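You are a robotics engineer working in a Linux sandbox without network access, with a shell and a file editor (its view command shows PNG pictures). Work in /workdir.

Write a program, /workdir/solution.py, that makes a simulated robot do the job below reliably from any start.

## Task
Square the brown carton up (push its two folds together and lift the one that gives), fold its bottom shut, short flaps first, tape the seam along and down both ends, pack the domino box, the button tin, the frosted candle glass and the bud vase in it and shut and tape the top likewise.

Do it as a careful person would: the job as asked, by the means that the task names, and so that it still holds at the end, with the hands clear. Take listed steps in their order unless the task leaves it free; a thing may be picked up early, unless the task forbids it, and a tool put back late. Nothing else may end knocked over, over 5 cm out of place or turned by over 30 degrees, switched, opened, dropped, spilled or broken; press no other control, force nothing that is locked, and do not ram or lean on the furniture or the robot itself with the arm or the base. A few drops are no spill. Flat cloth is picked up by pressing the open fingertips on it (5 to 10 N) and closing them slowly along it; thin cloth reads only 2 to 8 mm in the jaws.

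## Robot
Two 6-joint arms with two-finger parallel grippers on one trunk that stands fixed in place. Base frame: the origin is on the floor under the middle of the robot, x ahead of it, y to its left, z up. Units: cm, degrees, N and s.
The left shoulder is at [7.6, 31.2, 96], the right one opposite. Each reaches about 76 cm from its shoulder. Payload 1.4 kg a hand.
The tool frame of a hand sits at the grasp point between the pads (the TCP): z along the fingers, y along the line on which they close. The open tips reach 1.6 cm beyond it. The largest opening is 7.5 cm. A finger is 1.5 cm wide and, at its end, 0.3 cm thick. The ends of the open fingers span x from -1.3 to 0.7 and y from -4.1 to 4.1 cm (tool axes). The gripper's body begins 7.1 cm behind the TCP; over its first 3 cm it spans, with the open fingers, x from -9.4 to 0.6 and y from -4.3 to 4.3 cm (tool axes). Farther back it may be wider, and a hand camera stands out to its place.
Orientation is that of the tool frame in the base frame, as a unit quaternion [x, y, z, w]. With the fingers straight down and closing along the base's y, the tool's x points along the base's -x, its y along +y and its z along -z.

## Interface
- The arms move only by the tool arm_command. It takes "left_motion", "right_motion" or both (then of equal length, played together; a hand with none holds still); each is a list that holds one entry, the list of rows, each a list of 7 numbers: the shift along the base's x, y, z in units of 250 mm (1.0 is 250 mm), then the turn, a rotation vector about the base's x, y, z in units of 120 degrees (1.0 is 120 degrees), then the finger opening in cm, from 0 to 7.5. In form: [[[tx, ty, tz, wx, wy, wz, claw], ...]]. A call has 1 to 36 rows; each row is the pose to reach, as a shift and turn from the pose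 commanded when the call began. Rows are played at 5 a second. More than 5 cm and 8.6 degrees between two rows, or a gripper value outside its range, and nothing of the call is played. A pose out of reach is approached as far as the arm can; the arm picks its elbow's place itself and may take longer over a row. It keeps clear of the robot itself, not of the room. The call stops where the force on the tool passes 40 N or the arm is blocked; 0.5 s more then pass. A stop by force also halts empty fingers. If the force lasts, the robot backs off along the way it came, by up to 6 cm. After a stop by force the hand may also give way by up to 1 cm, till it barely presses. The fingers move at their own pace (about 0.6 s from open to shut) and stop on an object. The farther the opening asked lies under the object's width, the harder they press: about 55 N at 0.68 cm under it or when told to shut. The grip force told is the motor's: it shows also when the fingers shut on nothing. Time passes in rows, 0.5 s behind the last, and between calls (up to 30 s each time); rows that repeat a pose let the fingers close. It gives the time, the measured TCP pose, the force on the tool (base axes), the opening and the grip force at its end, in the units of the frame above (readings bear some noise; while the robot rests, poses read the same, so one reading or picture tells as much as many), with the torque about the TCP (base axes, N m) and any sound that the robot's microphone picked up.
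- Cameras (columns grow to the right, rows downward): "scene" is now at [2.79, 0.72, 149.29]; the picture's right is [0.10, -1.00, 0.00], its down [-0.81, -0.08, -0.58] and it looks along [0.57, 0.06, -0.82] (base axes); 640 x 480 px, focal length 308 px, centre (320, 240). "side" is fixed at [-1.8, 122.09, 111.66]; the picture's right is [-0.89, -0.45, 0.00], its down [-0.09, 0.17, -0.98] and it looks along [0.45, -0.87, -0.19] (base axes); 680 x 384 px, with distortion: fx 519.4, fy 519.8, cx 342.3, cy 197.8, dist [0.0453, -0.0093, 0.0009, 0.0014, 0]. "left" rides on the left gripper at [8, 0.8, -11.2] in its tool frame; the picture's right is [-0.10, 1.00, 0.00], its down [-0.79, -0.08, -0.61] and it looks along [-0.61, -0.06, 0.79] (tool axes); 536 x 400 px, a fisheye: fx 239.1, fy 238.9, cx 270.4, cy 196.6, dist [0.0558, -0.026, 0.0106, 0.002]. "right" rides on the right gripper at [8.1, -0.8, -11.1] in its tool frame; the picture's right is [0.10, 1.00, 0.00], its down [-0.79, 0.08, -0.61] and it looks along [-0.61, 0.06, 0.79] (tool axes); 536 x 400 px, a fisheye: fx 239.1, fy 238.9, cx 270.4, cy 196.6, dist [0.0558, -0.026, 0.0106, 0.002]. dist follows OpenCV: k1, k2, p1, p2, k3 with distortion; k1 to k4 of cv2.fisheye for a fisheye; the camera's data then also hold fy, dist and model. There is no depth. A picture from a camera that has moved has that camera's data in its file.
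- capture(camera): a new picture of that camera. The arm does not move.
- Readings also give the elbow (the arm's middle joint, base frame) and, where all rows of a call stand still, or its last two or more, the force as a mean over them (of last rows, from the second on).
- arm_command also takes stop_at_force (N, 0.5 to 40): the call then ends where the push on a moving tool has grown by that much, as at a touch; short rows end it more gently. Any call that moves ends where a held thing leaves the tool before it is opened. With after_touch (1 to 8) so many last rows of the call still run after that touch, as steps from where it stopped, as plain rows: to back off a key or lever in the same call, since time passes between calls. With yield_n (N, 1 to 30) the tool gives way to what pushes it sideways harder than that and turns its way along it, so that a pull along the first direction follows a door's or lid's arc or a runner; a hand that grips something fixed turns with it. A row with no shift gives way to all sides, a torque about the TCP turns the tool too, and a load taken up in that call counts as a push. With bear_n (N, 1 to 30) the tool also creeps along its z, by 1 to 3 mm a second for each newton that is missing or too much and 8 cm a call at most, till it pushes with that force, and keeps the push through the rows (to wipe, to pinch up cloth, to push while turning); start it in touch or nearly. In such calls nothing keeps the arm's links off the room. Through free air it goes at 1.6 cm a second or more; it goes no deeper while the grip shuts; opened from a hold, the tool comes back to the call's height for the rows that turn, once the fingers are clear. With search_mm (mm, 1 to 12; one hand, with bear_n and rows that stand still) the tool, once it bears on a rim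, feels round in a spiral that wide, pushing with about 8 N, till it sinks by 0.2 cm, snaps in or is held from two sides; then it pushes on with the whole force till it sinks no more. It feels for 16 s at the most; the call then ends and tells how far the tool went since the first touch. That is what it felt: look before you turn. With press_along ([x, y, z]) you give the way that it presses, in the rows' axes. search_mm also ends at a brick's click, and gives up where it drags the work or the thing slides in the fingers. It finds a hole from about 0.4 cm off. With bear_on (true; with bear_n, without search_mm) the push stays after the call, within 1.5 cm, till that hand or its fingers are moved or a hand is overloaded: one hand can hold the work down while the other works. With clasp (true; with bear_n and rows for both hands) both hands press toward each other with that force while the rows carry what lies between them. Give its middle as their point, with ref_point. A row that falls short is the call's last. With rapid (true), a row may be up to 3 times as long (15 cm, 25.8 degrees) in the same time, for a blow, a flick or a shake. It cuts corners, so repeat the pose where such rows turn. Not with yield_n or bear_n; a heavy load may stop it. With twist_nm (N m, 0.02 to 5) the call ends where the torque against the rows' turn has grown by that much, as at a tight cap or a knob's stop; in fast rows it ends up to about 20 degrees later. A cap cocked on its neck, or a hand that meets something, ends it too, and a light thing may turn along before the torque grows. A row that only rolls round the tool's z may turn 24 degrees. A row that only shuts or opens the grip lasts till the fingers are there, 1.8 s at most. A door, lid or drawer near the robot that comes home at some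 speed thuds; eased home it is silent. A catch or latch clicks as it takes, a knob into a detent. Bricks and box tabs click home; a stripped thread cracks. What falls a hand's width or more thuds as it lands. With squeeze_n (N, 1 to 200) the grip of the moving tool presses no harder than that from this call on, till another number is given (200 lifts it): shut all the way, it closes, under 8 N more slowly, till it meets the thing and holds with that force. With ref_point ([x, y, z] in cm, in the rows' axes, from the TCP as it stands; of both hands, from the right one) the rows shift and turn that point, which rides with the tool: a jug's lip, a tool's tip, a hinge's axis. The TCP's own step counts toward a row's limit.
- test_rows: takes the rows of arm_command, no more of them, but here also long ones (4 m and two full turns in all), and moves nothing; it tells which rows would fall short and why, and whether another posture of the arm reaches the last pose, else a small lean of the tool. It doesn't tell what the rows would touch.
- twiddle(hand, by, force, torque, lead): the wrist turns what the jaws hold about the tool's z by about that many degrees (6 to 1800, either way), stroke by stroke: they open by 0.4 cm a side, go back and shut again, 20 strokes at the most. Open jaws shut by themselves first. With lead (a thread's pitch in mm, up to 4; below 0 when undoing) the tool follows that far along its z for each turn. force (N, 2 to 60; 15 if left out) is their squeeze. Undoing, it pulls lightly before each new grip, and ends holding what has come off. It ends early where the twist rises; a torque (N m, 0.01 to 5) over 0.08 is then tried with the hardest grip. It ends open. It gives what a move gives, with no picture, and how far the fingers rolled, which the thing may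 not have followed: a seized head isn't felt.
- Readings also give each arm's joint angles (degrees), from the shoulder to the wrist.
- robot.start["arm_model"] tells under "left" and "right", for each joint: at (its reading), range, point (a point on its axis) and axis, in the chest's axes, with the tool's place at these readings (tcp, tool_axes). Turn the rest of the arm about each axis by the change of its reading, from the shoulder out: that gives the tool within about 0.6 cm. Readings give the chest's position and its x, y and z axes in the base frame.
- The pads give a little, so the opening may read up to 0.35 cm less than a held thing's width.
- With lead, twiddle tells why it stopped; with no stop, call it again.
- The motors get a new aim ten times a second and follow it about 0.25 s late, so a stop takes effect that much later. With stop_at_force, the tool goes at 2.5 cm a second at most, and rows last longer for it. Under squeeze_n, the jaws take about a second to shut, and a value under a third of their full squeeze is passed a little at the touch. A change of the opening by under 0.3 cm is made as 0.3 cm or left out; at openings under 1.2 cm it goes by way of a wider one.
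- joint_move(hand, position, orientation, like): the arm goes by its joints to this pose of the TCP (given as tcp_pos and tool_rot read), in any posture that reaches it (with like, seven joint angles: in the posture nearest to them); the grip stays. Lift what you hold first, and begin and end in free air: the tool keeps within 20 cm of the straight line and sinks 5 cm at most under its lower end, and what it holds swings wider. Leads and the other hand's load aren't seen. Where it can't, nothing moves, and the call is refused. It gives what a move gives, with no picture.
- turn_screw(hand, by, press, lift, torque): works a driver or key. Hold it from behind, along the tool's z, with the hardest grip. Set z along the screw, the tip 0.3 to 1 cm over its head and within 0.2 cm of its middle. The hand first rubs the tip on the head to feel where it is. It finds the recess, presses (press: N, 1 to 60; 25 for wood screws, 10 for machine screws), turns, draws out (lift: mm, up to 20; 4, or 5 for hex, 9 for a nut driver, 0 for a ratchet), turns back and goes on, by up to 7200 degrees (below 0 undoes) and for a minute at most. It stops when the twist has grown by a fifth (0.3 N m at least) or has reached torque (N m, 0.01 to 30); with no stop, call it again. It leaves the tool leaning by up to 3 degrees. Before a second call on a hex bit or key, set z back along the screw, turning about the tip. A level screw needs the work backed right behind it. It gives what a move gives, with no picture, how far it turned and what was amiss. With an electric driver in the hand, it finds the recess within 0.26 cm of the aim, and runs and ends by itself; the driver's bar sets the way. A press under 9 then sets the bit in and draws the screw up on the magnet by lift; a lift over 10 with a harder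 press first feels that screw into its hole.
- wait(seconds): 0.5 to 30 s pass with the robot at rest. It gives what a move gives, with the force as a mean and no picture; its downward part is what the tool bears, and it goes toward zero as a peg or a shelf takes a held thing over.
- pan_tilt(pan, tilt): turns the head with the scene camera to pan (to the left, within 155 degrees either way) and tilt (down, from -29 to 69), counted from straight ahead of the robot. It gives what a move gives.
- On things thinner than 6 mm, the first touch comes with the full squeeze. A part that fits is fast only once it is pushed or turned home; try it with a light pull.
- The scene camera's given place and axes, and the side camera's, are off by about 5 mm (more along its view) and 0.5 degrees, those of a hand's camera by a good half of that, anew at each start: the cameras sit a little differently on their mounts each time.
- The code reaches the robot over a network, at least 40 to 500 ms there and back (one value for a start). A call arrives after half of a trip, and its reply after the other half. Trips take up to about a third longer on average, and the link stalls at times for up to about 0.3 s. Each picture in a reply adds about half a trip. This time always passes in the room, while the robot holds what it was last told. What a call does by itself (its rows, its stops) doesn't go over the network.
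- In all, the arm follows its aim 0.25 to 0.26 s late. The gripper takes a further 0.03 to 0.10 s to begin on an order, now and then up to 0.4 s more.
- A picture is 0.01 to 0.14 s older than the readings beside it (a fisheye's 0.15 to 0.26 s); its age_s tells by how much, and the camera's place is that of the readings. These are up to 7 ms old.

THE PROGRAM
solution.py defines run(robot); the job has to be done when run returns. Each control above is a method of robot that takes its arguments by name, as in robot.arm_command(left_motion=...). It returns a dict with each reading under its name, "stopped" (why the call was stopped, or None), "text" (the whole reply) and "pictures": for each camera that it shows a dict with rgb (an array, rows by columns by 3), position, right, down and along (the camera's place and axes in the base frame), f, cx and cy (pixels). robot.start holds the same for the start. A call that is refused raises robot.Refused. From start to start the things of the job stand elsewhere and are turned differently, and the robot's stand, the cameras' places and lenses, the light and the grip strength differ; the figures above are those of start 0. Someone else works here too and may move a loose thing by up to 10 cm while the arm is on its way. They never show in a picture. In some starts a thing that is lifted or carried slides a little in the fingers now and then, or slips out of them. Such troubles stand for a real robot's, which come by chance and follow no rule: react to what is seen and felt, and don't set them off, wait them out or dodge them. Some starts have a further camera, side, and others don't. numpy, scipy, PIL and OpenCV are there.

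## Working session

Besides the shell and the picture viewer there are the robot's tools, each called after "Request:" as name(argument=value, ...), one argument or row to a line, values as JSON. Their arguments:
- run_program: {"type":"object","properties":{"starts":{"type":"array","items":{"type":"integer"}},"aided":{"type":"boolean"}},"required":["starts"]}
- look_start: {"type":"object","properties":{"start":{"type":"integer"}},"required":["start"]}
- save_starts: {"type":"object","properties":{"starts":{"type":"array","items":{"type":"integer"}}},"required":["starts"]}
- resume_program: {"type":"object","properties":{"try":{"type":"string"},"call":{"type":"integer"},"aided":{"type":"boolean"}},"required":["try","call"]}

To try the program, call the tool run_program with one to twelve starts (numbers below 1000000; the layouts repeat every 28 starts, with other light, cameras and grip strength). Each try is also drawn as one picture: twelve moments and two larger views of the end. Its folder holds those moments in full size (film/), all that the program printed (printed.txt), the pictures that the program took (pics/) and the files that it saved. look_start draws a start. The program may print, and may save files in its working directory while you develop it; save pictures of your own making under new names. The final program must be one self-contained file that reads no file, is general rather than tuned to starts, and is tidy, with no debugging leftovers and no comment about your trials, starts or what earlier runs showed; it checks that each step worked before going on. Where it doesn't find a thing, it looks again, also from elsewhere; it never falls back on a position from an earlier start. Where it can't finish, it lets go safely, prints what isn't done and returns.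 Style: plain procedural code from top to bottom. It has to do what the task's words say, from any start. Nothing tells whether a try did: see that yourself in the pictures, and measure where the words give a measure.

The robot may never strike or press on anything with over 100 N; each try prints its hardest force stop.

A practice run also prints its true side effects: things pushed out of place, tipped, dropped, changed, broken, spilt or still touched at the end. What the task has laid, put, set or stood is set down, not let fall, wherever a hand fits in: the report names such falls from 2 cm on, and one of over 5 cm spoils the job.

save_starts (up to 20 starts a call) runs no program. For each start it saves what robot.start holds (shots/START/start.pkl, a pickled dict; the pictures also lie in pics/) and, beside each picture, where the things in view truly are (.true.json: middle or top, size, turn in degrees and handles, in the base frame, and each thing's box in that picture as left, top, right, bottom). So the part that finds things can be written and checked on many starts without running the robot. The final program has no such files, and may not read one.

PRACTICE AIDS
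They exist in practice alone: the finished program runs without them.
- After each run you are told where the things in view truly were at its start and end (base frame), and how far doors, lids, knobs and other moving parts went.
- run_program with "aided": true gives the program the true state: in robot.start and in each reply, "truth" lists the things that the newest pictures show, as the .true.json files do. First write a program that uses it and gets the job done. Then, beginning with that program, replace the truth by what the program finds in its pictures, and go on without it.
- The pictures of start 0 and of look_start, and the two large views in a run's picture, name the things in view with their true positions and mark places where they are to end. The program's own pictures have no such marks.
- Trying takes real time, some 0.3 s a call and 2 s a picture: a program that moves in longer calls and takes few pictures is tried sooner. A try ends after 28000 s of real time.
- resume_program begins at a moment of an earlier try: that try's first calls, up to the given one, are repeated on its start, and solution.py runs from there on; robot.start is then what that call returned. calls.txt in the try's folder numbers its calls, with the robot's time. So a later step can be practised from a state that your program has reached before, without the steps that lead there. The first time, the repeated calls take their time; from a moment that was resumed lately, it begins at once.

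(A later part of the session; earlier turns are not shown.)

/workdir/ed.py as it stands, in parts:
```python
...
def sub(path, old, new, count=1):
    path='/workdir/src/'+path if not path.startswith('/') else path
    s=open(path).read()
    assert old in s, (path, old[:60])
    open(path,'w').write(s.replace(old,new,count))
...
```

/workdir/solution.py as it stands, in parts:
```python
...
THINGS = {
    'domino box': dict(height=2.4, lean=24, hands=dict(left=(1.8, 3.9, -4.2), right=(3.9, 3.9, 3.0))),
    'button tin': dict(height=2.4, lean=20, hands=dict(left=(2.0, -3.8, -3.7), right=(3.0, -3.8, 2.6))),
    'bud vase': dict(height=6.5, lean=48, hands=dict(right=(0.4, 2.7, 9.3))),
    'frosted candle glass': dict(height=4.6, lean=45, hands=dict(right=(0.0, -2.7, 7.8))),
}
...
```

```bash
cd /workdir && cat src/60_job.py && sed -n 720,930p runs/142_start227/log.txt | cut -c1-200
```

```text
# ---------------------------------------------------------------- the job

def choose_places():
    """Places for the work on the carton: within both arms' reach, on the table, and clear of the shakers."""
    (ahead, beside), flat, nearest = WORLD['tall shaker'][0][:2], CARTON['mid'], EDGES['near']
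    folding = vec(max(42.0, nearest + 9.5), min(-3.5, beside - 21))
    PLACES.update(flat=vec(np.clip(flat[0], max(43.5, nearest + 11.5), np.clip(nearest + 28, 45, 48)), beside - 34.5, TABLE),
                  folding=folding, packing=vec(max(43.0, folding[0]), folding[1]))
    for end, least, across in (('bottom', 46.0, min(0.0, beside - np.interp(ahead, (33, 39), (30.5, 20)))),
                               ('top', nearest + 13, min(2.0, beside - 20))):
        PLACES[end] = vec(max(least, 6 + np.sqrt(49 ** 2 - (across + 30) ** 2)), across)


def gun_ease(place, hold):
    return ease('right', *gun_grasp(place, *hold), [side_wall()])


def gun_place(turns, *holds):
    """A place for the gun, as far right as the wall and the wrist allow for these holds."""
    ahead = max(32.0, EDGES['near'] + 12)
    for aside, turn in itertools.product(np.arange(13, 24, 0.5), turns):
        middle = vec(ahead, EDGES['right'] + aside, 0) - rot(Z, turn) @ HANDLE
        if min(gun_ease((middle, turn + off), hold) for hold in holds for off in (-6, 3)) > 1.2:
            return middle[:2], turn
    raise Trouble('there is no place for the tape gun')


def work_zones():
    """Blocks on the table that the carton and the hands are going to sweep."""
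    start, turn, goal = vec(*CARTON['mid'][:2], TABLE), CARTON['turn'], PLACES['flat']
    zones = [(start + f * (goal - start), rot(Z, (1 - f) * turn), vec(12.6, 18.7, 5)) for f in np.arange(1, 7) / 6]
    return zones + [(goal + 3.5 * X, np.eye(3), vec(8, 29, 5)), (vec(45.5, PLACES['folding'][1] + 1, TABLE), np.eye(3), vec(13, 17.5, 5)),
                    block_of('tape gun', PLACES['gun ready'])]


# Each of the following steps looks first. It tells that its work is done, or else it does the next part of it.

def survey():
    rest('left', 'right')
    call('pan_tilt', pan=0, tilt=55)
    look_for('carton')
    return True


def lay_out():
    see_carton()
    look_for('tape gun', 'tall shaker', *THINGS)
    choose_places()
    PLACES.update({'gun aside': gun_place([5], CARRYING), 'gun ready': gun_place(range(10, 60, 2), CARRYING, WORKING)}); print(PLACES)
    return True


def move_gun(place):
    """Lays the tape gun at one of its places. If it has come to lie a little askew there, the hand aims off the other way."""
    look_for('tape gun')
    middle, turn = found = WORLD['tape gun']
    to = PLACES.get(place, found)
    askew = wrap(turn - to[1])
    there = np.linalg.norm(middle[:2] - to[0][:2]) < 3 and abs(askew) < 15
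    if there and (place != 'gun ready' or gun_ease(found, WORKING) > -0.5):
        return True
    take('right', 'tape gun', *gun_grasp(found, *CARRYING))
    PLACES.setdefault('gun home', found)
    move(right=shifted('right', 4 * Z), speed=6)
    lower('right', *gun_grasp((to[0], to[1] - np.clip(askew, -10, 10) * there), *CARRYING))
    WORLD['tape gun'] = to
    rest('right')


def make_room():
    """Takes the things out of the way, as far as that can be done."""
    see_carton()
    look()
    zones = work_zones()
    in_the_way = [name for name in THINGS if min(gap_to_block(footprint(name), *zone) for zone in zones) < 0.6]
    return not (any(shift(name, zones) for name in in_the_way) or any(free_up(name, zones) for name in in_the_way))


def place_flat():
    mid, _ = see_carton()
    off, turn = PLACES['flat'][:2] - mid[:2], wrap(CARTON['turn'])
    if -2.5 < off[0] < 1.5 and abs(off[1]) < 1.5 and abs(turn) < 6:
        return True
    part = min(1.0, 38 / max(abs(turn), 1))
    to = vec(*(mid[:2] + part * off), TABLE)
    expect(mid=to, turn=turn * (1 - part))
    drag(vec(*mid[:2], TABLE), to, -part * turn)
    rest('left', 'right')


def prepare(name):
    """While the carton is still flat: puts a thing where it can be taken for packing, as far as that can be done."""
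    look_for(name)
    return packing_holds(name, later=True) or not (shift(name, work_zones(), handy_only=True) or free_up(name, work_zones()))


def open_carton(widths):
    """Squares the flat carton up, stands it bottom up, and folds the first short flap, which keeps it square."""
    mid, A = see_carton()
    shear, goal = CARTON['shear'], vec(*PLACES['folding'], TABLE + 12.6)
    across = 7.67 * rot(Z, shear) @ X
    if CARTON['stance'] is STANDING:
        if abs(shear) < 15 and CARTON['flaps'][2] > 55:
            return True
        take_far_flap(mid + A @ across + 5.1 * Z, A, goal + across + 5.1 * Z)
    elif shear > -70 and np.abs(mid - PLACES['flat'])[:2].max() < 7 and abs(wrap(CARTON['turn'])) < 20:
        expect(stance=STANDING, mid=goal, turn=0.0)
        stand_up(mid + A @ (LYING @ across - 5.1 * X), A, goal + across + 5.1 * Z)
    else:
        if place_flat():
            expect(mid=mid + 2 * A[:, 1], shear=-55.0)
            square_up(vec(*mid[:2], TABLE), A, next(widths))
            rest('left', 'right')
        return False
    expect(mid=goal, turn=0.0, shear=-5.0)
    if shear < -20:
        bend_walls(goal, shear); mark('bent')
    expect(shear=-2.0, flaps=[0, 0, 75, 0])
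    fold_first(goal, CARTON['flaps'][2])
    rest('left', 'right')


def in_place(mid, A, place, turn, slack, bring=turn_carton):
    """Tells whether the standing carton is at a place, within so many cm and degrees. If not, it is brought there.

    A flap and the arm give before the carton slides, so a short pull on a flap aims beyond the place."""
    off, askew = place - mid[:2], wrap(turn - CARTON['turn'])
    if np.linalg.norm(off) < slack[0] and abs(askew) < slack[1]:
        return True
    expect(mid=place, turn=turn)
    beyond = bring is turn_carton and abs(askew) < 25
    bring(mid, A, vec(*(place + beyond * capped(off, 1.8)), mid[2]), rot(Z, turn + beyond * np.clip(askew / 2, -3, 3)))
    rest('left', 'right')
    return False


def shut_short_flaps(begun):
    """Folds the short flaps in. At the top they cannot be bent far, so the far long flap has to keep them down."""
    mid, A = see_carton()
    (far, near, left, right), top = CARTON['flaps'], CARTON['shut']
    if min(left, right) > 70 and (far > 20 or not top):
        return True
    if not in_place(mid, A, PLACES['packing' if top else 'folding'], -3.0 * top, (4.5, 11 if top else 13)):
        return False
    begun.append('left' if left < 25 else 'right' if right < 25 else 'both')
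    if begun[-2:] == [begun[-1]] * 2 and min(left, right) < 25:
        begun.clear()
        spread_long(mid, A)
    elif left < 25:
        expect(flaps=[far, near, 50, right])
        fold('left', mid, A, Y)
    elif right < 25:
        expect(flaps=[far, near, left, 50])
        fold('right', mid, A, -Y, 30)
    elif top:
        expect(flaps=[far, near, 55, 75])
        crease_down(mid, A, left=97, right=135)
        expect(flaps=[29, near, 85, 85])
        catch_short(mid, A, np.clip(far - 4, 0, 20))
    else:
        expect(flaps=[far, near, 90, 90])
        crease_down(mid, A, left=165, right=165)
    rest('left', 'right')


def shut_long_flaps(folded):
    mid, A = see_carton()
    flaps, top = list(CARTON['flaps']), CARTON['shut']
    sides = [side for side in ((0, 1) if top else (1, 0)) if side not in folded or (flaps[side] < 43 and folded.count(side) < 3)]
    if not sides:
        return True
    if not folded and not in_place(mid, A, PLACES['top' if top else 'bottom'], TAPING, (3, 8)):
        return False
    flaps[sides[0]] = 48
    expect(flaps=flaps)
    fold(('left', 'right')[sides[0]], mid, A, (X, -X)[sides[0]])
    folded.append(sides[0])
    rest('left', 'right')


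def seal(strokes):
    """Tapes the flaps shut. While the tape leaves a gap, one more stroke is made a little to the side."""
    mid, A = see_carton()
    if strokes and taped(mid, A):
        CARTON['flaps'] = [90, 90, 90, 90]
        return True
    if len(strokes) < 5 and in_place(mid, A, PLACES['top' if CARTON['shut'] else 'bottom'], TAPING, (3.5, 5), steer) and move_gun('gun ready'):
        take('right', 'tape gun', *gun_grasp(WORLD['tape gun'], *WORKING))
        move(right=shifted('right', 4 * Z), speed=6)
        move(right=shifted('right', 18 * Z), speed=12)
        tape(*see_carton(), strokes)
        set_down('right', *TAKEN['right'])
        rest('left', 'right')


def turn_over():
    """Stands the carton on its end, and from there on its bottom. If it slips from the hands, it lands farther off."""
    mid, A = see_carton()
    if CARTON['stance'] is ON_END:
        expect(stance=STANDING, mid=PLACES['packing'], turn=0.0)
        expect(turn=-60.0)
        set_upright(mid + 11.17 * Z - 4.7 * A[:, 0], A, PLACES['packing'])
    elif CARTON['shut']:
        return in_place(mid, A, PLACES['packing'], 0.0, (3.5, 10))
    elif in_place(mid, A, vec(48.5, PLACES['folding'][1] + 1), 88.0, (2.5, 7.5), steer):
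        end = PLACES['folding'] + vec(2, 2.5)
        for ahead in (50, 57, end[0]):
            expect(stance=ON_END, shut=True, mid=vec(ahead, end[1]), turn=CARTON['turn'] - 90, flaps=[0, 0, 0, 0])
        tip_over(mid, A, end)
    rest('left', 'right')


def pack(name):
    mid, A = see_carton()
    if name in PACKED or not in_place(mid, A, PLACES['packing'], 0.0, (4.5, 13)):
        return name in PACKED
    look_for(name)
    holds = packing_holds(name)
    print('pack hold', holds[:1])
    if holds:
        _, hand, hold = holds[0]
        take(hand, name, *grasp_pose(name, WORLD[name], hold))
        lift(hand, name)
        put_in(hand, name, mid, A)
        rest(hand)
    elif not (shift(name, []) or free_up(name, [])) and move_gun('gun aside'):
        raise Trouble(f'there is no way to take hold of the {name}')


def insist(tries, step, *arguments):
    """Repeats a step till it finds its work done, and tells whether it did. After a mishap the hands let go first."""
    mishap = False
    for number in range(tries + 1):
        try:
            if mishap:
                withdraw()
            mishap = False
            if number < tries and step(*arguments):
                return True
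        except Trouble as trouble:
            print('Trouble:', trouble)
            mishap = True
    return False


def run(robot):
    dev_begin(robot)
    widths = itertools.cycle(((0.4, 1.3), (0.4, 1.05), (0.4, 1.55), (0.0, 1.3), (0.7, 1.3)))
    work = [('finding the carton', 3, survey),
            ('calibrating the arms', 3, calibrate),
            ('finding the things', 3, lay_out),
            ('laying the tape gun aside', 8, move_gun, 'gun aside'),
            ('making room', 12, make_room),
            ('sliding the flat carton into place', 8, place_flat),
            *[(f'laying the {name} ready', 8, prepare, name) for name in THINGS],
            ('making room', 6, make_room),
            ('squaring the carton up', 14, open_carton, widths),
            ('folding the short bottom flaps', 10, shut_short_flaps, []),
            ('folding the long bottom flaps', 10, shut_long_flaps, []),
            ('taping the bottom', 15, seal, []),
            ('turning the carton over', 11, turn_over),
            *[(f'packing the {name}', 9, pack, name) for name in THINGS],
            ('folding the short top flaps', 12, shut_short_flaps, []),
            ('folding the long top flaps', 10, shut_long_flaps, []),
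            ('taping the top', 15, seal, [])]
    while work and (insist(*work[0][1:]) or work[0][2] is prepare):
        del work[0]
    undone = [task[0] for task in work]
    if not insist(8, move_gun, 'gun home'):
        undone.append('putting the tape gun back')
    print('Not done: ' + ', '.join(undone) if undone else 'The carton is packed and taped shut.')
    body [43.1 -3.6 79.2] long [0.04, 1.0, 0.0] across [1.0, 0.0, 0.0]
#413 t=738 | L [ 29.7  42.1 105.7] e[-0.3  0.1 -0.3] r[ 0.  1. -0.] F[ 0. -0.  1.] g7.51 | R [ 30.  -42.1 106.2] e[ 0.  -0.1  0.2] r[-0.  0. -1.] F[ 0.  0. -1.] g7.49  
MARK 16 turn_over  413 t=738
#414 capture scene
    see 8098/0.96 6209/0.32 6081/-0.08 (3) [42.6 -3.5 79.1] turn 0.2 shear -2.0 flaps [1.0, 1.0, 3.0, 0.0] ERR [-0.5  0.2 -0.1] 1.7 max 1.1
     wall 87.8 bot - - - - top -0 - -2 1
MARK 17 pack domino box 414 t=738
#415 capture scene
    see 8128/0.97 (1) [42.6 -3.6 79.1] turn 0.0 shear -2.0 flaps [1.0, 1.0, 2.0, 1.0] ERR [-0.5  0.1 -0.1] 1.6 max 1.0
     wall 87.8 bot - - - - top -0 - -2 1
#416 capture scene
    look box [-0.9, 0.1] 2; tin [-0.9, 0.1] 0; vase [-0.4, 0.5]; glass [-0.5, 0.6]; tall [-0.5, 0.1] -2; short [-0.6, 0.0] -0; gun [-0.0, 0.3] 2
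pack hold [(np.float64(1.3282322039469658), 'left', (0, 24, 1.8, 0, 0))]
#417 t=745 | L [62.6 44.5 79.8] e[-0.3  0.  -0.6] r[-0.  1.  0.] F[-1. -0.  1.] g7.51  
#418 wait 
#419 wait 
#420 capture left
hand sees domino box 6.3 [0.7 0.4 0. ] -0.8 [0.3 0.3 0.4]
#421 t=748 | L [62.6 44.6 78.9] e[-0.5 -0.2 -1.4] r[-1.  2.  0.] F[-1. -0.  3.] g7.51  
#422 wait 
#423 wait 
#424 capture left
hand sees domino box 6.7 [0.8 0.4 0. ] -2.2 [0.4 0.3 0.4]
#425 t=752 | L [63.7 44.8 76.8] e[ 0.6  0.  -0.1] r[-0. -1.  0.] F[-1. -0.  1.] g7.51  
#426 t=754 | L [63.8 44.9 77. ] e[0.7 0.2 0.1] r[ 0. -2.  0.] F[-1. -0.  1.] g4.77  
width domino box 47.7
    domino box c=[62.0, 43.9, 75.7] y=-166.0 t=0
#427 wait 
#428 capture left
#429 t=756 | L [63.2 44.8 79.8] e[ 0.1  0.1 -0. ] r[ 0. -0.  0.] F[-0. -0.  0.] g4.77  
#430 t=758 | L [58.  43.4 94.1] e[ 4.6  1.2 -6.9] r[ 0. -3.  0.] F[-16.  -4.  22.] g1.04 stopped in row 6 (left hand): the held thing left the tool; the commanded pose is now the  
IN pack:1914 lift:949 rise:877 move:2018
Trouble: stopped in row 6 (left hand): the held thing left the tool; the commanded pose is now the measured one
#431 t=762 | L [ 52.   41.9 103.8] e[-0.1 -0.  -0.2] r[ 0.  0. -0.] F[-0. -0.  0.] g3.20 | R [ 29.  -42.  103.9] e[ 0.  -0.1 -0.1] r[-0.  0. -0.] F[-0.  0.  1.] g7.49  
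#432 t=764 | L [ 29.7  41.9 106. ] e[-0.3 -0.1 -0. ] r[-0.  0.  0.] F[ 0.  0. -0.] g7.51 | R [ 29.7 -42.  106. ] e[-0.3  0.  -0. ] r[ 0.  0. -1.] F[ 0. -0. -0.] g7.49  
MARK 17 pack domino box 432 t=764
#433 capture scene
    see 8120/0.96 (1) [42.6 -3.6 79.1] turn 0.2 shear -2.0 flaps [1.0, 1.0, 2.0, 1.0] ERR [-0.5  0.1 -0.1] 1.8 max 1.0
     wall 87.8 bot - - - - top -0 - -2 1
#434 capture scene
    look box [2.4, 2.5] 32; tin [-0.9, 0.1] 2; vase [-0.4, 0.5]; glass [-0.5, 0.6]; tall [-0.5, -0.0] -2; short [-0.6, 0.0] -0; gun [-0.1, 0.5] 2
pack hold []
plan domino box ('left', (0, 42, 0, 0, 0), (array([61., 44.]), np.float64(14.281095735970823)))
#435 t=777 | L [63.9 46.  80.5] e[ 0.1 -0.1  0.1] r[-0. -0.  0.] F[ 0.  0. -0.] g7.51  
#436 wait 
#437 capture left
hand sees domino box 2.0 [0.4 0.2 0. ] -1.5 [0.1 0.  0.2]
#438 t=779 | L [64.1 46.1 80.5] e[ 0.2 -0.   0.4] r[ 0. -1.  0.] F[ 0.  0. -1.] g7.51  
#439 wait 
#440 capture left
hand sees domino box 2.4 [0.4 0.4 0. ] 0.0 [0.  0.2 0.2]
#441 t=782 | L [65.9 47.2 81.1] e[2.1 0.9 4.4] r[ 3. -6.  1.] F[ 4.  1. -8.] g7.51  
#442 t=784 | L [66.2 47.4 80.9] e[2.4 1.1 4.3] r[ 4. -7.  1.] F[ 2. -0. -6.] g4.16  
width domino box 41.6
    domino box c=[62.3, 43.8, 79.5] y=-58.0 t=90
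#443 wait 
#444 capture left
#445 t=786 | L [65.1 46.9 81.2] e[1.2 0.7 1.5] r[ 2. -3.  0.] F[-1. -1. -1.] g4.12  
#446 t=789 | L [ 61.6  45.9 101.8] e[0.7 0.5 0.8] r[ 1. -2.  0.] F[-1. -1. -1.] g4.10  
#447 wait 
#448 wait 
#449 capture left
lifted domino box 10684 11983 112.2
#450 t=794 | L [60.7 43.9 85.1] e[-0.3 -0.1 -0.3] r[-0.  1. -0.] F[ 0.  0. -0.] g4.10  
#451 t=795 | L [61.5 44.2 80.9] e[0.5 0.2 0.5] r[ 0. -1. -0.] F[-1.  0. -0.] g4.10  
#452 t=797 | L [63.6 44.7 81. ] e[2.6 0.7 4.9] r[ 2. -7. -1.] F[  6.   2. -10.] g4.10  
#453 t=798 | L [61.2 44.1 80.9] e[0.2 0.1 0.3] r[ 0. -0. -1.] F[ 0.  0. -0.] g4.05  
#454 t=800 | L [61.  44.  80.8] e[-0.   0.   0.1] r[ 0.  0. -1.] F[ 1.  0. -1.] g7.45  
#455 t=801 | L [61.1 44.  83.8] e[0.1 0.  0.1] r[ 0. -0. -1.] F[-0. -0.  0.] g7.45  
#456 t=802 | L [ 61.6  44.2 102.3] e[0.6 0.2 1.3] r[ 1. -3. -1.] F[-1. -0. -2.] g7.45  
#457 t=805 | L [ 29.9  42.  106.1] e[-0.1  0.   0.1] r[ 0. -0.  1.] F[ 0.  0. -1.] g7.45  
MARK 17 pack domino box 457 t=805
#458 capture scene
    see 8146/0.97 (1) [42.8 -3.6 79.1] turn -0.2 shear -2.0 flaps [2.0, -1.0, 2.0, 1.0] ERR [-0.4  0.1 -0.1] 1.4 max 0.8
     wall 87.8 bot - - - - top -0 - -2 1
#459 capture scene
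    look box [2.3, 2.4] -68; tin [-0.9, 0.1] -1; vase [-0.4, 0.5]; glass [-0.5, 0.6]; tall [-0.5, 0.1] -2; short [-0.6, 0.0] -0; gun [-0.1, 0.4] 2
pack hold [(np.float64(1.649696247834302), 'left', (0, 24, 1.8, 0, 0))]
#460 t=810 | L [59.1 45.5 80.4] e[ 0. -0. -0.] r[ 0. -1.  0.] F[-0. -0.  0.] g7.45  
#461 wait 
#462 capture left
hand sees domino box 3.1 [3.6 1.6 0. ] 60.0 [1.5 0.5 1.9]
#463 wait 
#464 capture left
either domino box (11.0, 5.0, 3.4) 9.0 9.6
    look box [23.3, 6.5] 14; tin UNSEEN [-0.9, 0.1] -1; vase UNSEEN [-0.4, 0.5]; glass UNSEEN [-0.5, 0.6]; tall UNSEEN [-0.5, 0.1] -2; short UNSEEN [-0.6, 0.0] -0; gun UNSEEN [-0.1, 0.4] 2
IN 
Trouble: the domino box is not where it was
#465 t=818 | L [ 50.6  43.  103.7] e[-0.1  0.2 -0.3] r[-0.  1.  0.] F[ 0. -0.  1.] g7.45 | R [ 29.3 -42.2 104. ] e[ 0.3 -0.2  0. ] r[-0. -0. -0.] F[-0.  0.  0.] g7.49  
#466 t=820 | L [ 29.7  41.9 106.1] e[-0.3 -0.1  0.1] r[-1.  1.  1.] F[ 1.  0. -1.] g7.45 | R [ 29.6 -41.9 105.9] e[-0.4  0.1 -0.1] r[ 0.  1. -1.] F[ 0. -0.  0.] g7.49  
MARK 17 pack domino box 466 t=820
#467 capture scene
    see 8142/0.97 (1) [42.8 -3.6 79.1] turn 0.4 shear -2.0 flaps [2.0, 0.0, 2.0, 1.0] ERR [-0.3  0.1 -0.1] 2.0 max 0.9
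     wall 87.8 bot - - - - top -0 - -2 1
#468 capture scene
    look box [2.3, 2.4] -68; tin [-0.9, 0.1] 0; vase [-0.3, 0.5]; glass [-0.6, 0.7]; tall [-0.5, -0.0] -2; short [-0.6, 0.0] -0; gun [-0.0, 0.5] 1
pack hold [(np.float64(1.649696247834302), 'left', (0, 24, 1.8, 0, 0))]
#469 t=825 | L [59.1 45.6 80.5] e[0.  0.1 0.1] r[ 0. -0.  0.] F[ 0. -0. -0.] g7.45  
#470 wait 
#471 capture left
hand sees domino box 1.9 [2.4 1.9 0. ] 42.0 [1.  1.  1.5]
#472 t=827 | L [59.4 45.7 80.2] e[0.3 0.2 0.3] r[ 0. -1.  0.] F[-0. -0. -0.] g7.45  
#473 wait 
#474 capture left
hand sees domino box 2.9 [3.4 1.6 0. ] 60.8 [1.4 0.5 1.8]
#475 t=830 | L [60.9 46.2 79.3] e[1.9 0.6 2.9] r[ 2. -5.  0.] F[ 1.  0. -6.] g7.43  
#476 t=833 | L [59.7 46.2 76.7] e[0.6 0.7 0.3] r[ 1. -1.  1.] F[-1. -1.  0.] g0.00  
width domino box 0.0
    domino box c=[54.6, 40.1, 79.6] y=-173.0 t=87
#477 wait 
#478 capture left
either domino box (11.0, 5.0, 3.4) 4.6 3.7
    look box [28.3, -15.3] 44; tin UNSEEN [-0.9, 0.1] 0; vase UNSEEN [-0.3, 0.5]; glass UNSEEN [-0.6, 0.7]; tall UNSEEN [-20.5, -63.5] -76; short UNSEEN [-0.6, 0.0] -0; gun UNSEEN [-0.0, 0.5] 1
IN 
Trouble: the domino box was missed
#479 t=840 | L [ 51.3  43.4 104. ] e[ 0.2  0.2 -0. ] r[ 0. -0.  1.] F[-0. -0.  0.] g2.20 | R [ 29.  -42.2 104. ] e[ 0.2 -0.2 -0. ] r[-0. -0. -0.] F[-0.  0.  1.] g7.49  
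#480 t=842 | L [ 29.3  41.9 106.2] e[-0.7 -0.1  0.2] r[-1.  1.  2.] F[ 1.  0. -2.] g7.51 | R [ 29.7 -41.9 106. ] e[-0.3  0.1 -0. ] r[ 0.  1. -0.] F[ 1. -0. -0.] g7.49  
MARK 17 pack domino box 480 t=842
#481 capture scene
    see 8141/0.97 (1) [42.8 -3.6 79.1] turn -0.4 shear -2.0 flaps [2.0, -1.0, 2.0, 1.0] ERR [-0.4  0.1 -0.1] 1.2 max 0.8
     wall 87.8 bot - - - - top -0 - -2 1
#482 capture scene
    look box [2.3, 2.4] -64; tin [-0.9, 0.1] 2; vase [-0.4, 0.5]; glass [-0.6, 0.7]; tall [-0.5, 0.1] -2; short [-0.6, 0.0] -0; gun [-0.0, 0.4] 1
pack hold [(np.float64(1.649696247834302), 'left', (0, 24, 1.8, 0, 0))]
#483 t=847 | L [58.1 43.6 80.6] e[0.1 0.  0.2] r[ 0. -0.  0.] F[-0. -0. -0.] g7.51  
#484 wait 
#485 capture left
hand sees domino box 3.4 [3.8 2.4 0. ] 61.5 [1.5 0.9 2.2]
#486 wait 
#487 capture left
either domino box (11.0, 5.0, 3.4) 6.2 9.8
    look box [17.5, 6.6] 4; tin UNSEEN [-0.9, 0.1] 2; vase UNSEEN [-0.4, 0.5]; glass UNSEEN [-0.6, 0.7]; tall UNSEEN [-0.5, 0.1] -2; short UNSEEN [-0.6, 0.0] -0; gun UNSEEN [-0.0, 0.4] 1
IN 
Trouble: the domino box is not where it was
#488 t=854 | L [ 50.6  41.4 103.9] e[-0.   0.1 -0.1] r[ 0. -0.  0.] F[-0. -0.  0.] g7.51 | R [ 29.1 -42.1 104. ] e[ 0.2 -0.2 -0. ] r[-0. -0. -0.] F[-0.  0.  1.] g7.49  
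#489 t=856 | L [ 29.3  41.7 106.2] e[-0.7 -0.3  0.2] r[-0.  1.  2.] F[ 2.  0. -2.] g7.51 | R [ 29.7 -42.1 106. ] e[-0.3 -0.1 -0. ] r[-0.  1. -1.] F[ 1.  0. -0.] g7.49  
#490 joint_move 
MARK 17 pack domino box 490 t=857
#491 capture scene
    see 8154/0.97 (1) [42.8 -3.6 79.1] turn 0.4 shear -2.0 flaps [2.0, 0.0, 2.0, 1.0] ERR [-0.3  0.1 -0.1] 2.0 max 0.9
     wall 87.8 bot - - - - top -0 - -2 1
#492 capture scene
    look box [1.9, 2.3] -52; tin [-0.9, 0.1] -1; vase [-0.4, 0.5]; glass [-0.6, 0.7]; tall [-0.5, -0.0] -2; short [-0.6, 0.0] -0; gun [-0.0, 0.4] 1
pack hold [(np.float64(1.649696247834302), 'left', (0, 24, 1.8, 0, 0))]
#493 t=862 | L [57.4 43.8 82. ] e[-0.  0.  0.] r[ 0. -0.  0.] F[-0. -0. -0.] g7.51  
#494 wait 
#495 capture left
hand sees domino box 3.4 [1.  2.8 0. ] 42.0 [0.1 1.7 1.4]
#496 t=864 | L [57.6 43.8 81.8] e[0.3 0.1 0.3] r[ 0. -1.  0.] F[-0. -0. -1.] g7.51  
#497 wait 
#498 capture left
hand sees domino box 3.4 [0.9 2.7 0. ] 42.0 [0.  1.6 1.3]
#499 t=867 | L [59.2 44.5 79.3] e[1.7 0.6 3.3] r[ 2. -4.  0.] F[ 2.  1. -8.] g7.51  
#500 t=870 | L [60.8 44.9 79.1] e[3.3 1.  3.2] r[ 2. -8.  1.] F[-2. -1. -4.] g0.00  
width domino box 0.0
    domino box c=[55.7, 39.3, 79.8] y=-173.0 t=71
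#501 wait 
#502 capture left
either domino box (11.0, 3.4, 5.0) 4.2 4.7
    look box [2.0, 0.5] 4; tin UNSEEN [-0.9, 0.1] -1; vase UNSEEN [-0.4, 0.5]; glass UNSEEN [-0.6, 0.7]; tall UNSEEN [-0.5, -0.0] -2; short UNSEEN [-0.6, 0.0] -0; gun UNSEEN [-0.0, 0.4] 1
IN 
Trouble: the domino box was missed
#503 t=877 | L [ 54.4  42.5 104.1] e[ 0.3 -0.1  0.1] r[ 0. -1.  0.] F[-0. -0. -0.] g2.20 | R [ 29.1 -42.3 104.1] e[ 0.2 -0.2  0.1] r[-0. -0. -0.] F[-0.  0. -0.] g7.49  
#504 t=880 | L [ 29.8  41.9 106. ] e[-0.2 -0.1  0. ] r[-0.  1.  1.] F[ 1.  0. -1.] g7.51 | R [ 29.8 -41.9 106. ] e[-0.2  0.1 -0. ] r[ 0.  1. -0.] F[ 0. -0. -0.] g7.49  
MARK 17 pack domino box 504 t=880
#505 capture scene
    see 8153/0.98 (1) [42.9 -3.6 79.1] turn -0.4 shear -2.0 flaps [4.0, -2.0, 2.0, 1.0] ERR [-0.3  0.2 -0.1] 1.3 max 0.7
     wall 87.8 bot - - - - top -0 - -2 1
#506 capture scene
    look box [-2.5, -0.5] -3; tin [-0.9, 0.1] 0; vase [-0.4, 0.5]; glass [-0.6, 0.7]; tall [-0.5, 0.1] -2; short [-0.6, 0.0] -0; gun [-0.0, 0.4] 1
pack hold [(np.float64(1.649696247834302), 'left', (0, 24, 1.8, 0, 0))]
#507 t=886 | L [60.5 39.3 81.9] e[-0.1 -0.1 -0.1] r[0. 0. 0.] F[ 0. -0.  0.] g7.51  
#508 wait 
#509 capture left
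hand sees domino box 3.7 [2.1 1.3 0. ] 3.0 [1.  1.2 1.1]
#510 t=888 | L [61.4 40.3 82.9] e[0.  0.  0.3] r[ 1. -0.  0.] F[ 0. -0. -1.] g7.51  
#511 wait 
#512 capture left
hand sees domino box 3.5 [1.9 1.6 0. ] 3.0 [1.1 1.6 1. ]
#513 t=892 | L [61.8 40.6 76.5] e[ 0.  -0.   0.1] r[ 0.  0. -0.] F[ 0. -0. -0.] g7.51  
#514 t=894 | L [62.  40.6 76.6] e[0.2 0.1 0.1] r[ 0. -0. -0.] F[-0. -0. -0.] g4.75  
width domino box 47.5
    domino box c=[61.3, 39.8, 75.7] y=-175.0 t=0
#515 wait 
#516 capture left
#517 t=896 | L [61.8 40.6 79.2] e[ 0.   0.  -0.2] r[ 0.  0. -0.] F[ 0. -0.  0.] g4.73  
#518 t=898 | L [ 54.3  39.3 101.3] e[0.3 0.2 0.3] r[ 0. -1. -0.] F[-0. -0. -1.] g4.73  
#519 wait 
#520 wait 
#521 capture left
lifted domino box 11075 11112 100.3
#522 t=905 | L [43.7 -7.5 94.5] e[-0.5  0.2 -1.4] r[ 2.  2. -0.] F[-0.  0.  3.] g4.73  
     wall 87.8 bot 90 90 90 - top -0 1 -2 1 [43.1 -3.6 79.2] 0.0
    domino box c=[43.7, -6.9, 93.0] y=92.0 t=10
#523 t=908 | L [46.6 -7.8 81.7] e[-0.1  0.   0.1] r[ 0.  0. -0.] F[ 0. -0. -1.] g4.73  
     wall 87.8 bot 90 90 90 90 top -0 1 -2 - [43.1 -3.7 79.2] -0.4
    domino box c=[46.8, -7.0, 80.4] y=93.0 t=12
#524 t=910 | L [46.9 -8.1 78.2] e[ 0.1 -0.3  1.3] r[-0. -0. -0.] F[ 2. -1. -4.] g4.73  
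     wall 87.8 bot 90 90 90 90 top -0 1 -2 - [43.2 -3.7 79.2] 0.0
    domino box c=[47.0, -7.2, 76.9] y=92.0 t=12
#525 t=911 | L [46.9 -8.1 78.3] e[ 0.1 -0.3  0.5] r[-0. -0. -0.] F[ 0. -0. -1.] g4.73  
#526 t=913 | L [46.8 -7.9 78.3] e[ 0.  -0.1  0.5] r[-0. -0. -1.] F[ 1. -0. -1.] g5.63  
#527 t=916 | L [44.5 -7.9 96.5] e[ 0.3 -0.2  0.6] r[-1. -1.  1.] F[-0. -0. -1.] g5.63  
     wall 87.8 bot 90 90 90 - top -0 1 -2 1 [43.6 -3.7 79.2] 0.0
    domino box c=[47.1, -7.2, 76.4] y=88.0 t=4
#528 t=920 | L [ 29.8  41.7 106.1] e[-0.2 -0.3  0.1] r[-0.  0.  0.] F[ 1.  0. -1.] g7.51  
MARK 17 pack domino box 528 t=920
#529 capture scene
    see 7330/0.98 (1) [43.4 -3.9 79.1] turn -0.4 shear -2.0 flaps [4.0, 2.0, 2.0, 2.0] ERR [-0.2 -0.  -0.1] 0.8 max 0.5
     wall 87.8 bot - - - - top -0 - -2 1
MARK 18 pack button tin 529 t=920
```

```bash
cd /workdir && cat src/35_hands.py
```

```text
# ---------------------------------------------------------------- taking things and setting them down

# How each thing is gripped for packing: the height, the lean, and for each hand that can do it how far beyond the
# thing's middle it grips and where in the carton (across, along) it then has room to go down.
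THINGS = {
    'domino box': dict(height=2.4, lean=24, hands=dict(left=(1.8, 3.9, -4.2), right=(3.9, 3.9, 3.0))),
    'button tin': dict(height=2.4, lean=20, hands=dict(left=(2.0, -3.8, -3.7), right=(3.0, -3.8, 2.6))),
    'bud vase': dict(height=6.5, lean=48, hands=dict(right=(0.4, 2.7, 9.3))),
    'frosted candle glass': dict(height=4.6, lean=45, hands=dict(right=(0.0, -2.7, 7.8))),
}
TOPPLED = {
    'bud vase': dict(height=2.6, lean=35, hands=dict(right=(0.0, 2.7, 7.2))),
    'frosted candle glass': dict(height=2.9, lean=35, hands=dict(right=(0.0, -2.7, 7.5))),
}
# The least and the most that the fingers read, their squeeze, the weight, and how far ahead of the middle that bears.
HANDLING = {
    'domino box': (2.9, 5.6, 30, 1.8, 0), 'button tin': (2.9, 5.8, 30, 1.0, 0), 'bud vase': (1.9, 3.3, 30, 1.0, 0),
    'frosted candle glass': (4.3, 6.0, 30, 1.0, 0), 'tape gun': (1.4, 2.8, 200, 5.5, 3),
}
CARRY = 101.0
TRIED = {}      # where each thing lay when a hand last went for it in vain
MISSED = []     # the things that the fingers have shut beside since they last held one


def grip_for(name):
    return (TOPPLED if has_toppled(name) else THINGS)[name]


def hover(hand, p, R, width):
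    """A pose at carrying height over p, drawn in toward the shoulder as far as the arm's reach asks."""
    p = vec(*p[:2], max(CARRY, p[2]))
    inward = unit(vec(6, 30 * SIDE[hand], p[2]) - p)
    for _ in range(20):
        if joints_for(hand, p, R)[0][2] > 40:
            break
        p = p + inward
    return p, reachable(hand, p, R), width


def rise(hand, width):
    """Lifts the hand straight up, and on to carrying height."""
    p, R, _ = AIM[hand]
    move(**{hand: (p + 3 * Z, R, width)}, speed=8)
    move(**{hand: [(p + 9 * Z, reachable(hand, p + 9 * Z, R), width), hover(hand, p + 9 * Z, R, width)]}, speed=15)


def seen_aside(hand, name):
    """How far the hand's camera sees a thing off its place, square to the line of sight; None if it is not there."""
    pic = picture(hand)
    claim(pic, parts_of('leaflet'))
    shows, (middle, turn) = fit_thing(pic, name, WORLD[name], reach=5)
    off = vec(*(middle - WORLD[name][0][:2]), 0)
    sight = unit(vec(*middle, TABLE + SIZE[name][2] / 2) - pic['position'])
    aside = unit(pose(hand)[1][:, 1] * vec(1, 1, 0))
    aside = aside * (off @ aside) if name == 'tape gun' else off - sight * (off @ sight)
    print('hand sees', name, shows * 10, off, turn - WORLD[name][1], aside)
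    there = shows > 0.2 and np.linalg.norm(aside) < 2.8 and np.linalg.norm(off) < 5.5 and abs(turn - WORLD[name][1]) < 16
    return aside if there else None


def take(hand, name, p, R):
    """Takes hold of a thing, steering by the hand's camera, and deeper after a miss.

    The camera has to see the thing there, unless it has lain there since the last try."""
    (middle, turn), (least, most, squeeze, weight, ahead) = WORLD[name], HANDLING[name]
    before, TRIED[name] = TRIED.get(name, vec(0, 0)), middle[:2]
    over, off = vec(*p[:2], TABLE + SIZE[name][2] + 3), 0 * Z
    move(**{hand: swing(hand, hover(hand, p, R, 7.5)) + [(over + up * Z, R, 7.5) for up in (2.5, 0.9, 0)]}, speed=15)
    for spot in (over - 0.5 * Z, p + 0.5 * min(MISSED.count(name), 2) * R[:, 2]):
        aside = seen_aside(hand, name)
        if aside is None and np.linalg.norm(before - middle[:2]) > 1:
            look(hand, [name])
            raise Trouble(f'the {name} is not where it was')
        off = off if aside is None else aside * vec(0.75, 0.75, 1.0)
        move(**{hand: (spot + off, R, 7.5)}, speed=6)
    grip(hand, 0, squeeze)
    print('width', name, opening(hand) * 10); tell(name)
    if not least < opening(hand) < (6 if has_toppled(name) else most):
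        MISSED.append(name)
        look(hand, [name])
        raise Trouble(f'the {name} was missed')
    MISSED.clear()
    del TRIED[name]
    TAKEN[hand] = AIM[hand][:2]
    LOAD[hand] = (weight, R.T @ (vec(*middle[:2], p[2]) + ahead * rot(Z, turn) @ X - p))


def let_go(hand, width):
    """Takes the push off a thing that has been set down, and opens the fingers."""
    p, R, _ = AIM[hand]
    LOAD[hand] = EMPTY
    move(**{hand: (vec(*p[:2], max(p[2], pose(hand)[0][2] - 0.3)), R, 0)})
    grip(hand, width)


def lower(hand, p, R):
    """Lowers the thing in the hand the last bit, lets go when the table bears it, and rises."""
    move(**{hand: (p + 4 * Z, R, 0)}, speed=10, turn=30)
    move(**{hand: (vec(*p[:2], min(p[2], TAKEN[hand][0][2]) - 0.3), R, 0)}, speed=4)
    let_go(hand, 7.5)
    rise(hand, 7.5)


def set_down(hand, p, R):
    move(**{hand: swing(hand, hover(hand, p, R, 0)) + [(p + 9 * Z, reachable(hand, p + 9 * Z, R), 0)]}, speed=15, turn=35)
    settle(hand)
    lower(hand, p, R)


def lift(hand, name):
    """Lifts the thing in the hand. A box that then looks much smaller hangs from the fingers, and is laid back low end first."""
    if name in TOPPLED:
        return rise(hand, 0)
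    (p, R), (middle, axes, half), pic = TAKEN[hand], block_of(name), picture(hand)
    inside = ndimage.binary_dilation(paint(pic, parts_of(name)) > 0, iterations=15)
    rise(hand, 0)
    before, after = ((likeness(one['tints'], shape_of(name)[0][0])[inside] > 0).sum() for one in (pic, picture(hand)))
    print('lifted', name, before, after, 100 * after / before)
    if after < 0.8 * before:
        back = axes[:, 0] * np.sign((middle - p - 1.5 * R[:, 2]) @ axes[:, 0])
        arc = [p + (2 * half[0] - 2) * ((1 - cos(angle)) * back + sin(angle) * Z) for angle in (85, 70, 50, 30)]
        move(**{hand: [(spot, R, 0) for spot in [arc[0] + 4 * Z] + arc]}, speed=8); tell(name)
        lower(hand, p, R)
        raise Trouble(f'the {name} has swung down in the fingers')


def withdraw():
    """After a mishap: backs both hands off, puts back what one of them still carries, and takes them out to the sides."""
    ways = {}
    for hand in SIDE:
        LOAD[hand] = LOAD[hand] if opening(hand) > 1.2 else EMPTY
        (p, R), empty = pose(hand), LOAD[hand] is EMPTY
        width, back = min(opening(hand) + 2.2, 7.5) * empty, p + 2 * Z - 2.5 * R[:, 2]
        top = hover(hand, vec(*back[:2], 104 if empty else min(p[2] + 14, 116)), R, width)
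        halfway = vec(*back[:2], (back[2] + top[0][2]) / 2)
        ways[hand] = [(p, R, AIM[hand][2])] + [(p, R, width)] * 4 + [(back, R, width), (halfway, R, width), top]
    move(**ways, speed=10)
    for hand in SIDE:
        if LOAD[hand] is not EMPTY:
            set_down(hand, *TAKEN[hand])
    rest('left', 'right')
```

```bash
cd /workdir && cat > e_tmp.py <<'EOF'
from ed import *
sub('60_job.py', "*[(f'packing the {name}', 9, pack, name) for name in THINGS],", "*[(f'packing the {name}', 12, pack, name) for name in THINGS],")
EOF
python e_tmp.py && python build.py final && python unused.py solution.py; wc solution.py; grep -n "print(\|tell(\|angles()\|mark(\|dev_\|truth\|open(" solution.py; grep -n "^def lift" -A 16 solution.py; grep -n "^def settle" -A 12 solution.py; grep -n "^def halt" -A 14 solution.py;  grep -n "^def picture" -A 24 solution.py
```

```text
unused def run
long lines [(463, 140), (531, 138), (618, 138), (1531, 137), (1703, 138), (1858, 143)]
 1941 13279 92342 solution.py
1488:def footprint(name):
1598:            if min(gap_to_block(footprint(name) + vec(*way, 0), *block) for block in blocks) < 0.9:
1746:    in_the_way = [name for name in THINGS if min(gap_to_block(footprint(name), *zone) for zone in zones) < 0.6]
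1911:            print('Trouble:', trouble)
1941:    print('Not done: ' + ', '.join(undone) if undone else 'The carton is packed and taped shut.')
938:def lift(hand, name):
939-    """Lifts the thing in the hand. A box that then looks much smaller hangs from the fingers, and is laid back low end first."""
940-    if name in TOPPLED:
941-        return rise(hand, 0)
942-    (p, R), (middle, axes, half), pic = TAKEN[hand], block_of(name), picture(hand)
943-    inside = ndimage.binary_dilation(paint(pic, parts_of(name)) > 0, iterations=15)
944-    rise(hand, 0)
945-    before, after = ((likeness(one['tints'], shape_of(name)[0][0])[inside] > 0).sum() for one in (pic, picture(hand)))
946-    if after < 0.8 * before:
947-        back = axes[:, 0] * np.sign((middle - p - 1.5 * R[:, 2]) @ axes[:, 0])
948-        arc = [p + (2 * half[0] - 2) * ((1 - cos(angle)) * back + sin(angle) * Z) for angle in (85, 70, 50, 30)]
949-        move(**{hand: [(spot, R, 0) for spot in [arc[0] + 4 * Z] + arc]}, speed=8)
950-        lower(hand, p, R)
951-        raise Trouble(f'the {name} has swung down in the fingers')
952-
953-
954-def withdraw():
261:def settle(hand):
262-    """Sends a hand in free air to its pose again if it has not come to rest there."""
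263-    if rows_apart(pose(hand), AIM[hand], 0.8, 2.2) > 1:
264-        send(hand)
265-
266-
267-def halt(hands, stopped):
268-    """After a call that ended early: makes the poses at which the hands stand their commanded ones, as a stop does.
269-
270-    A soft arm may count as blocked though it has all but arrived. Then the idle hand just takes up its push again."""
271-    wanted = dict(AIM)
272-    for hand in SIDE if stopped else hands:
273-        AIM[hand], HEADING[hand] = (*pose(hand), AIM[hand][2]), np.zeros(6)
267:def halt(hands, stopped):
268-    """After a call that ended early: makes the poses at which the hands stand their commanded ones, as a stop does.
269-
270-    A soft arm may count as blocked though it has all but arrived. Then the idle hand just takes up its push again."""
271-    wanted = dict(AIM)
272-    for hand in SIDE if stopped else hands:
273-        AIM[hand], HEADING[hand] = (*pose(hand), AIM[hand][2]), np.zeros(6)
274-        SENT[hand] = pose_as_read(hand) if LOAD[hand] is EMPTY or opening(hand) < 1.2 else lead(hand, AIM[hand], AIM[hand])[:2]
275-        if not stopped:
276-            send(hand)
277-    if 'was blocked;' not in str(stopped) or any(rows_apart(AIM[hand], wanted[hand], 4.2, 10) > 1 for hand in hands):
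278-        raise Trouble(stopped or 'a pose was out of reach')
279-    for hand in SIDE.keys() - hands:
280-        move(**{hand: wanted[hand]}, speed=8)
281-
447:def picture(camera):
448-    """Takes a picture; with a hand's camera, once the arm has stopped swaying."""
449-    for _ in range(6 * (camera in SIDE)):
450-        before = pose(camera)[0]
451-        call('wait', seconds=0.5)
452-        if np.linalg.norm(pose(camera)[0] - before) < 0.4:
453-            break
454-    return read_picture(camera, call('capture', camera=camera)['pictures'][camera])
455-
456-
457-def likeness(tints, colour):
458-    """For each pixel: 1 where it has the colour, -1 where it shows the table, 0 where it shows something else."""
459-    u, v, dim, bright, spread = COLOURS[colour]
460-    redness, blueness, light, free = np.moveaxis(tints, -1, 0)
461-    part = (redness * u + blueness * v) / (u * u + v * v)
462-    astray = np.hypot(redness - np.clip(part, -0.3, 1.35) * u, blueness - np.clip(part, -0.3, 1.35) * v)
463-    fits = np.clip(2 - astray / np.maximum(spread * part, 0.06), 0, 1) * np.where(part < 0.5, light < 0.4, (light > dim) & (light < bright))
464-    return np.clip(4 * part - 2, -1, 1) * fits * free
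465-
466-
467-def sample(image, pixels):
468-    return cv2.remap(image.astype(np.float32), pixels.astype(np.float32), None, cv2.INTER_LINEAR)
469-
470-
471-def from_above(pic, image, level, step=1.0):
```

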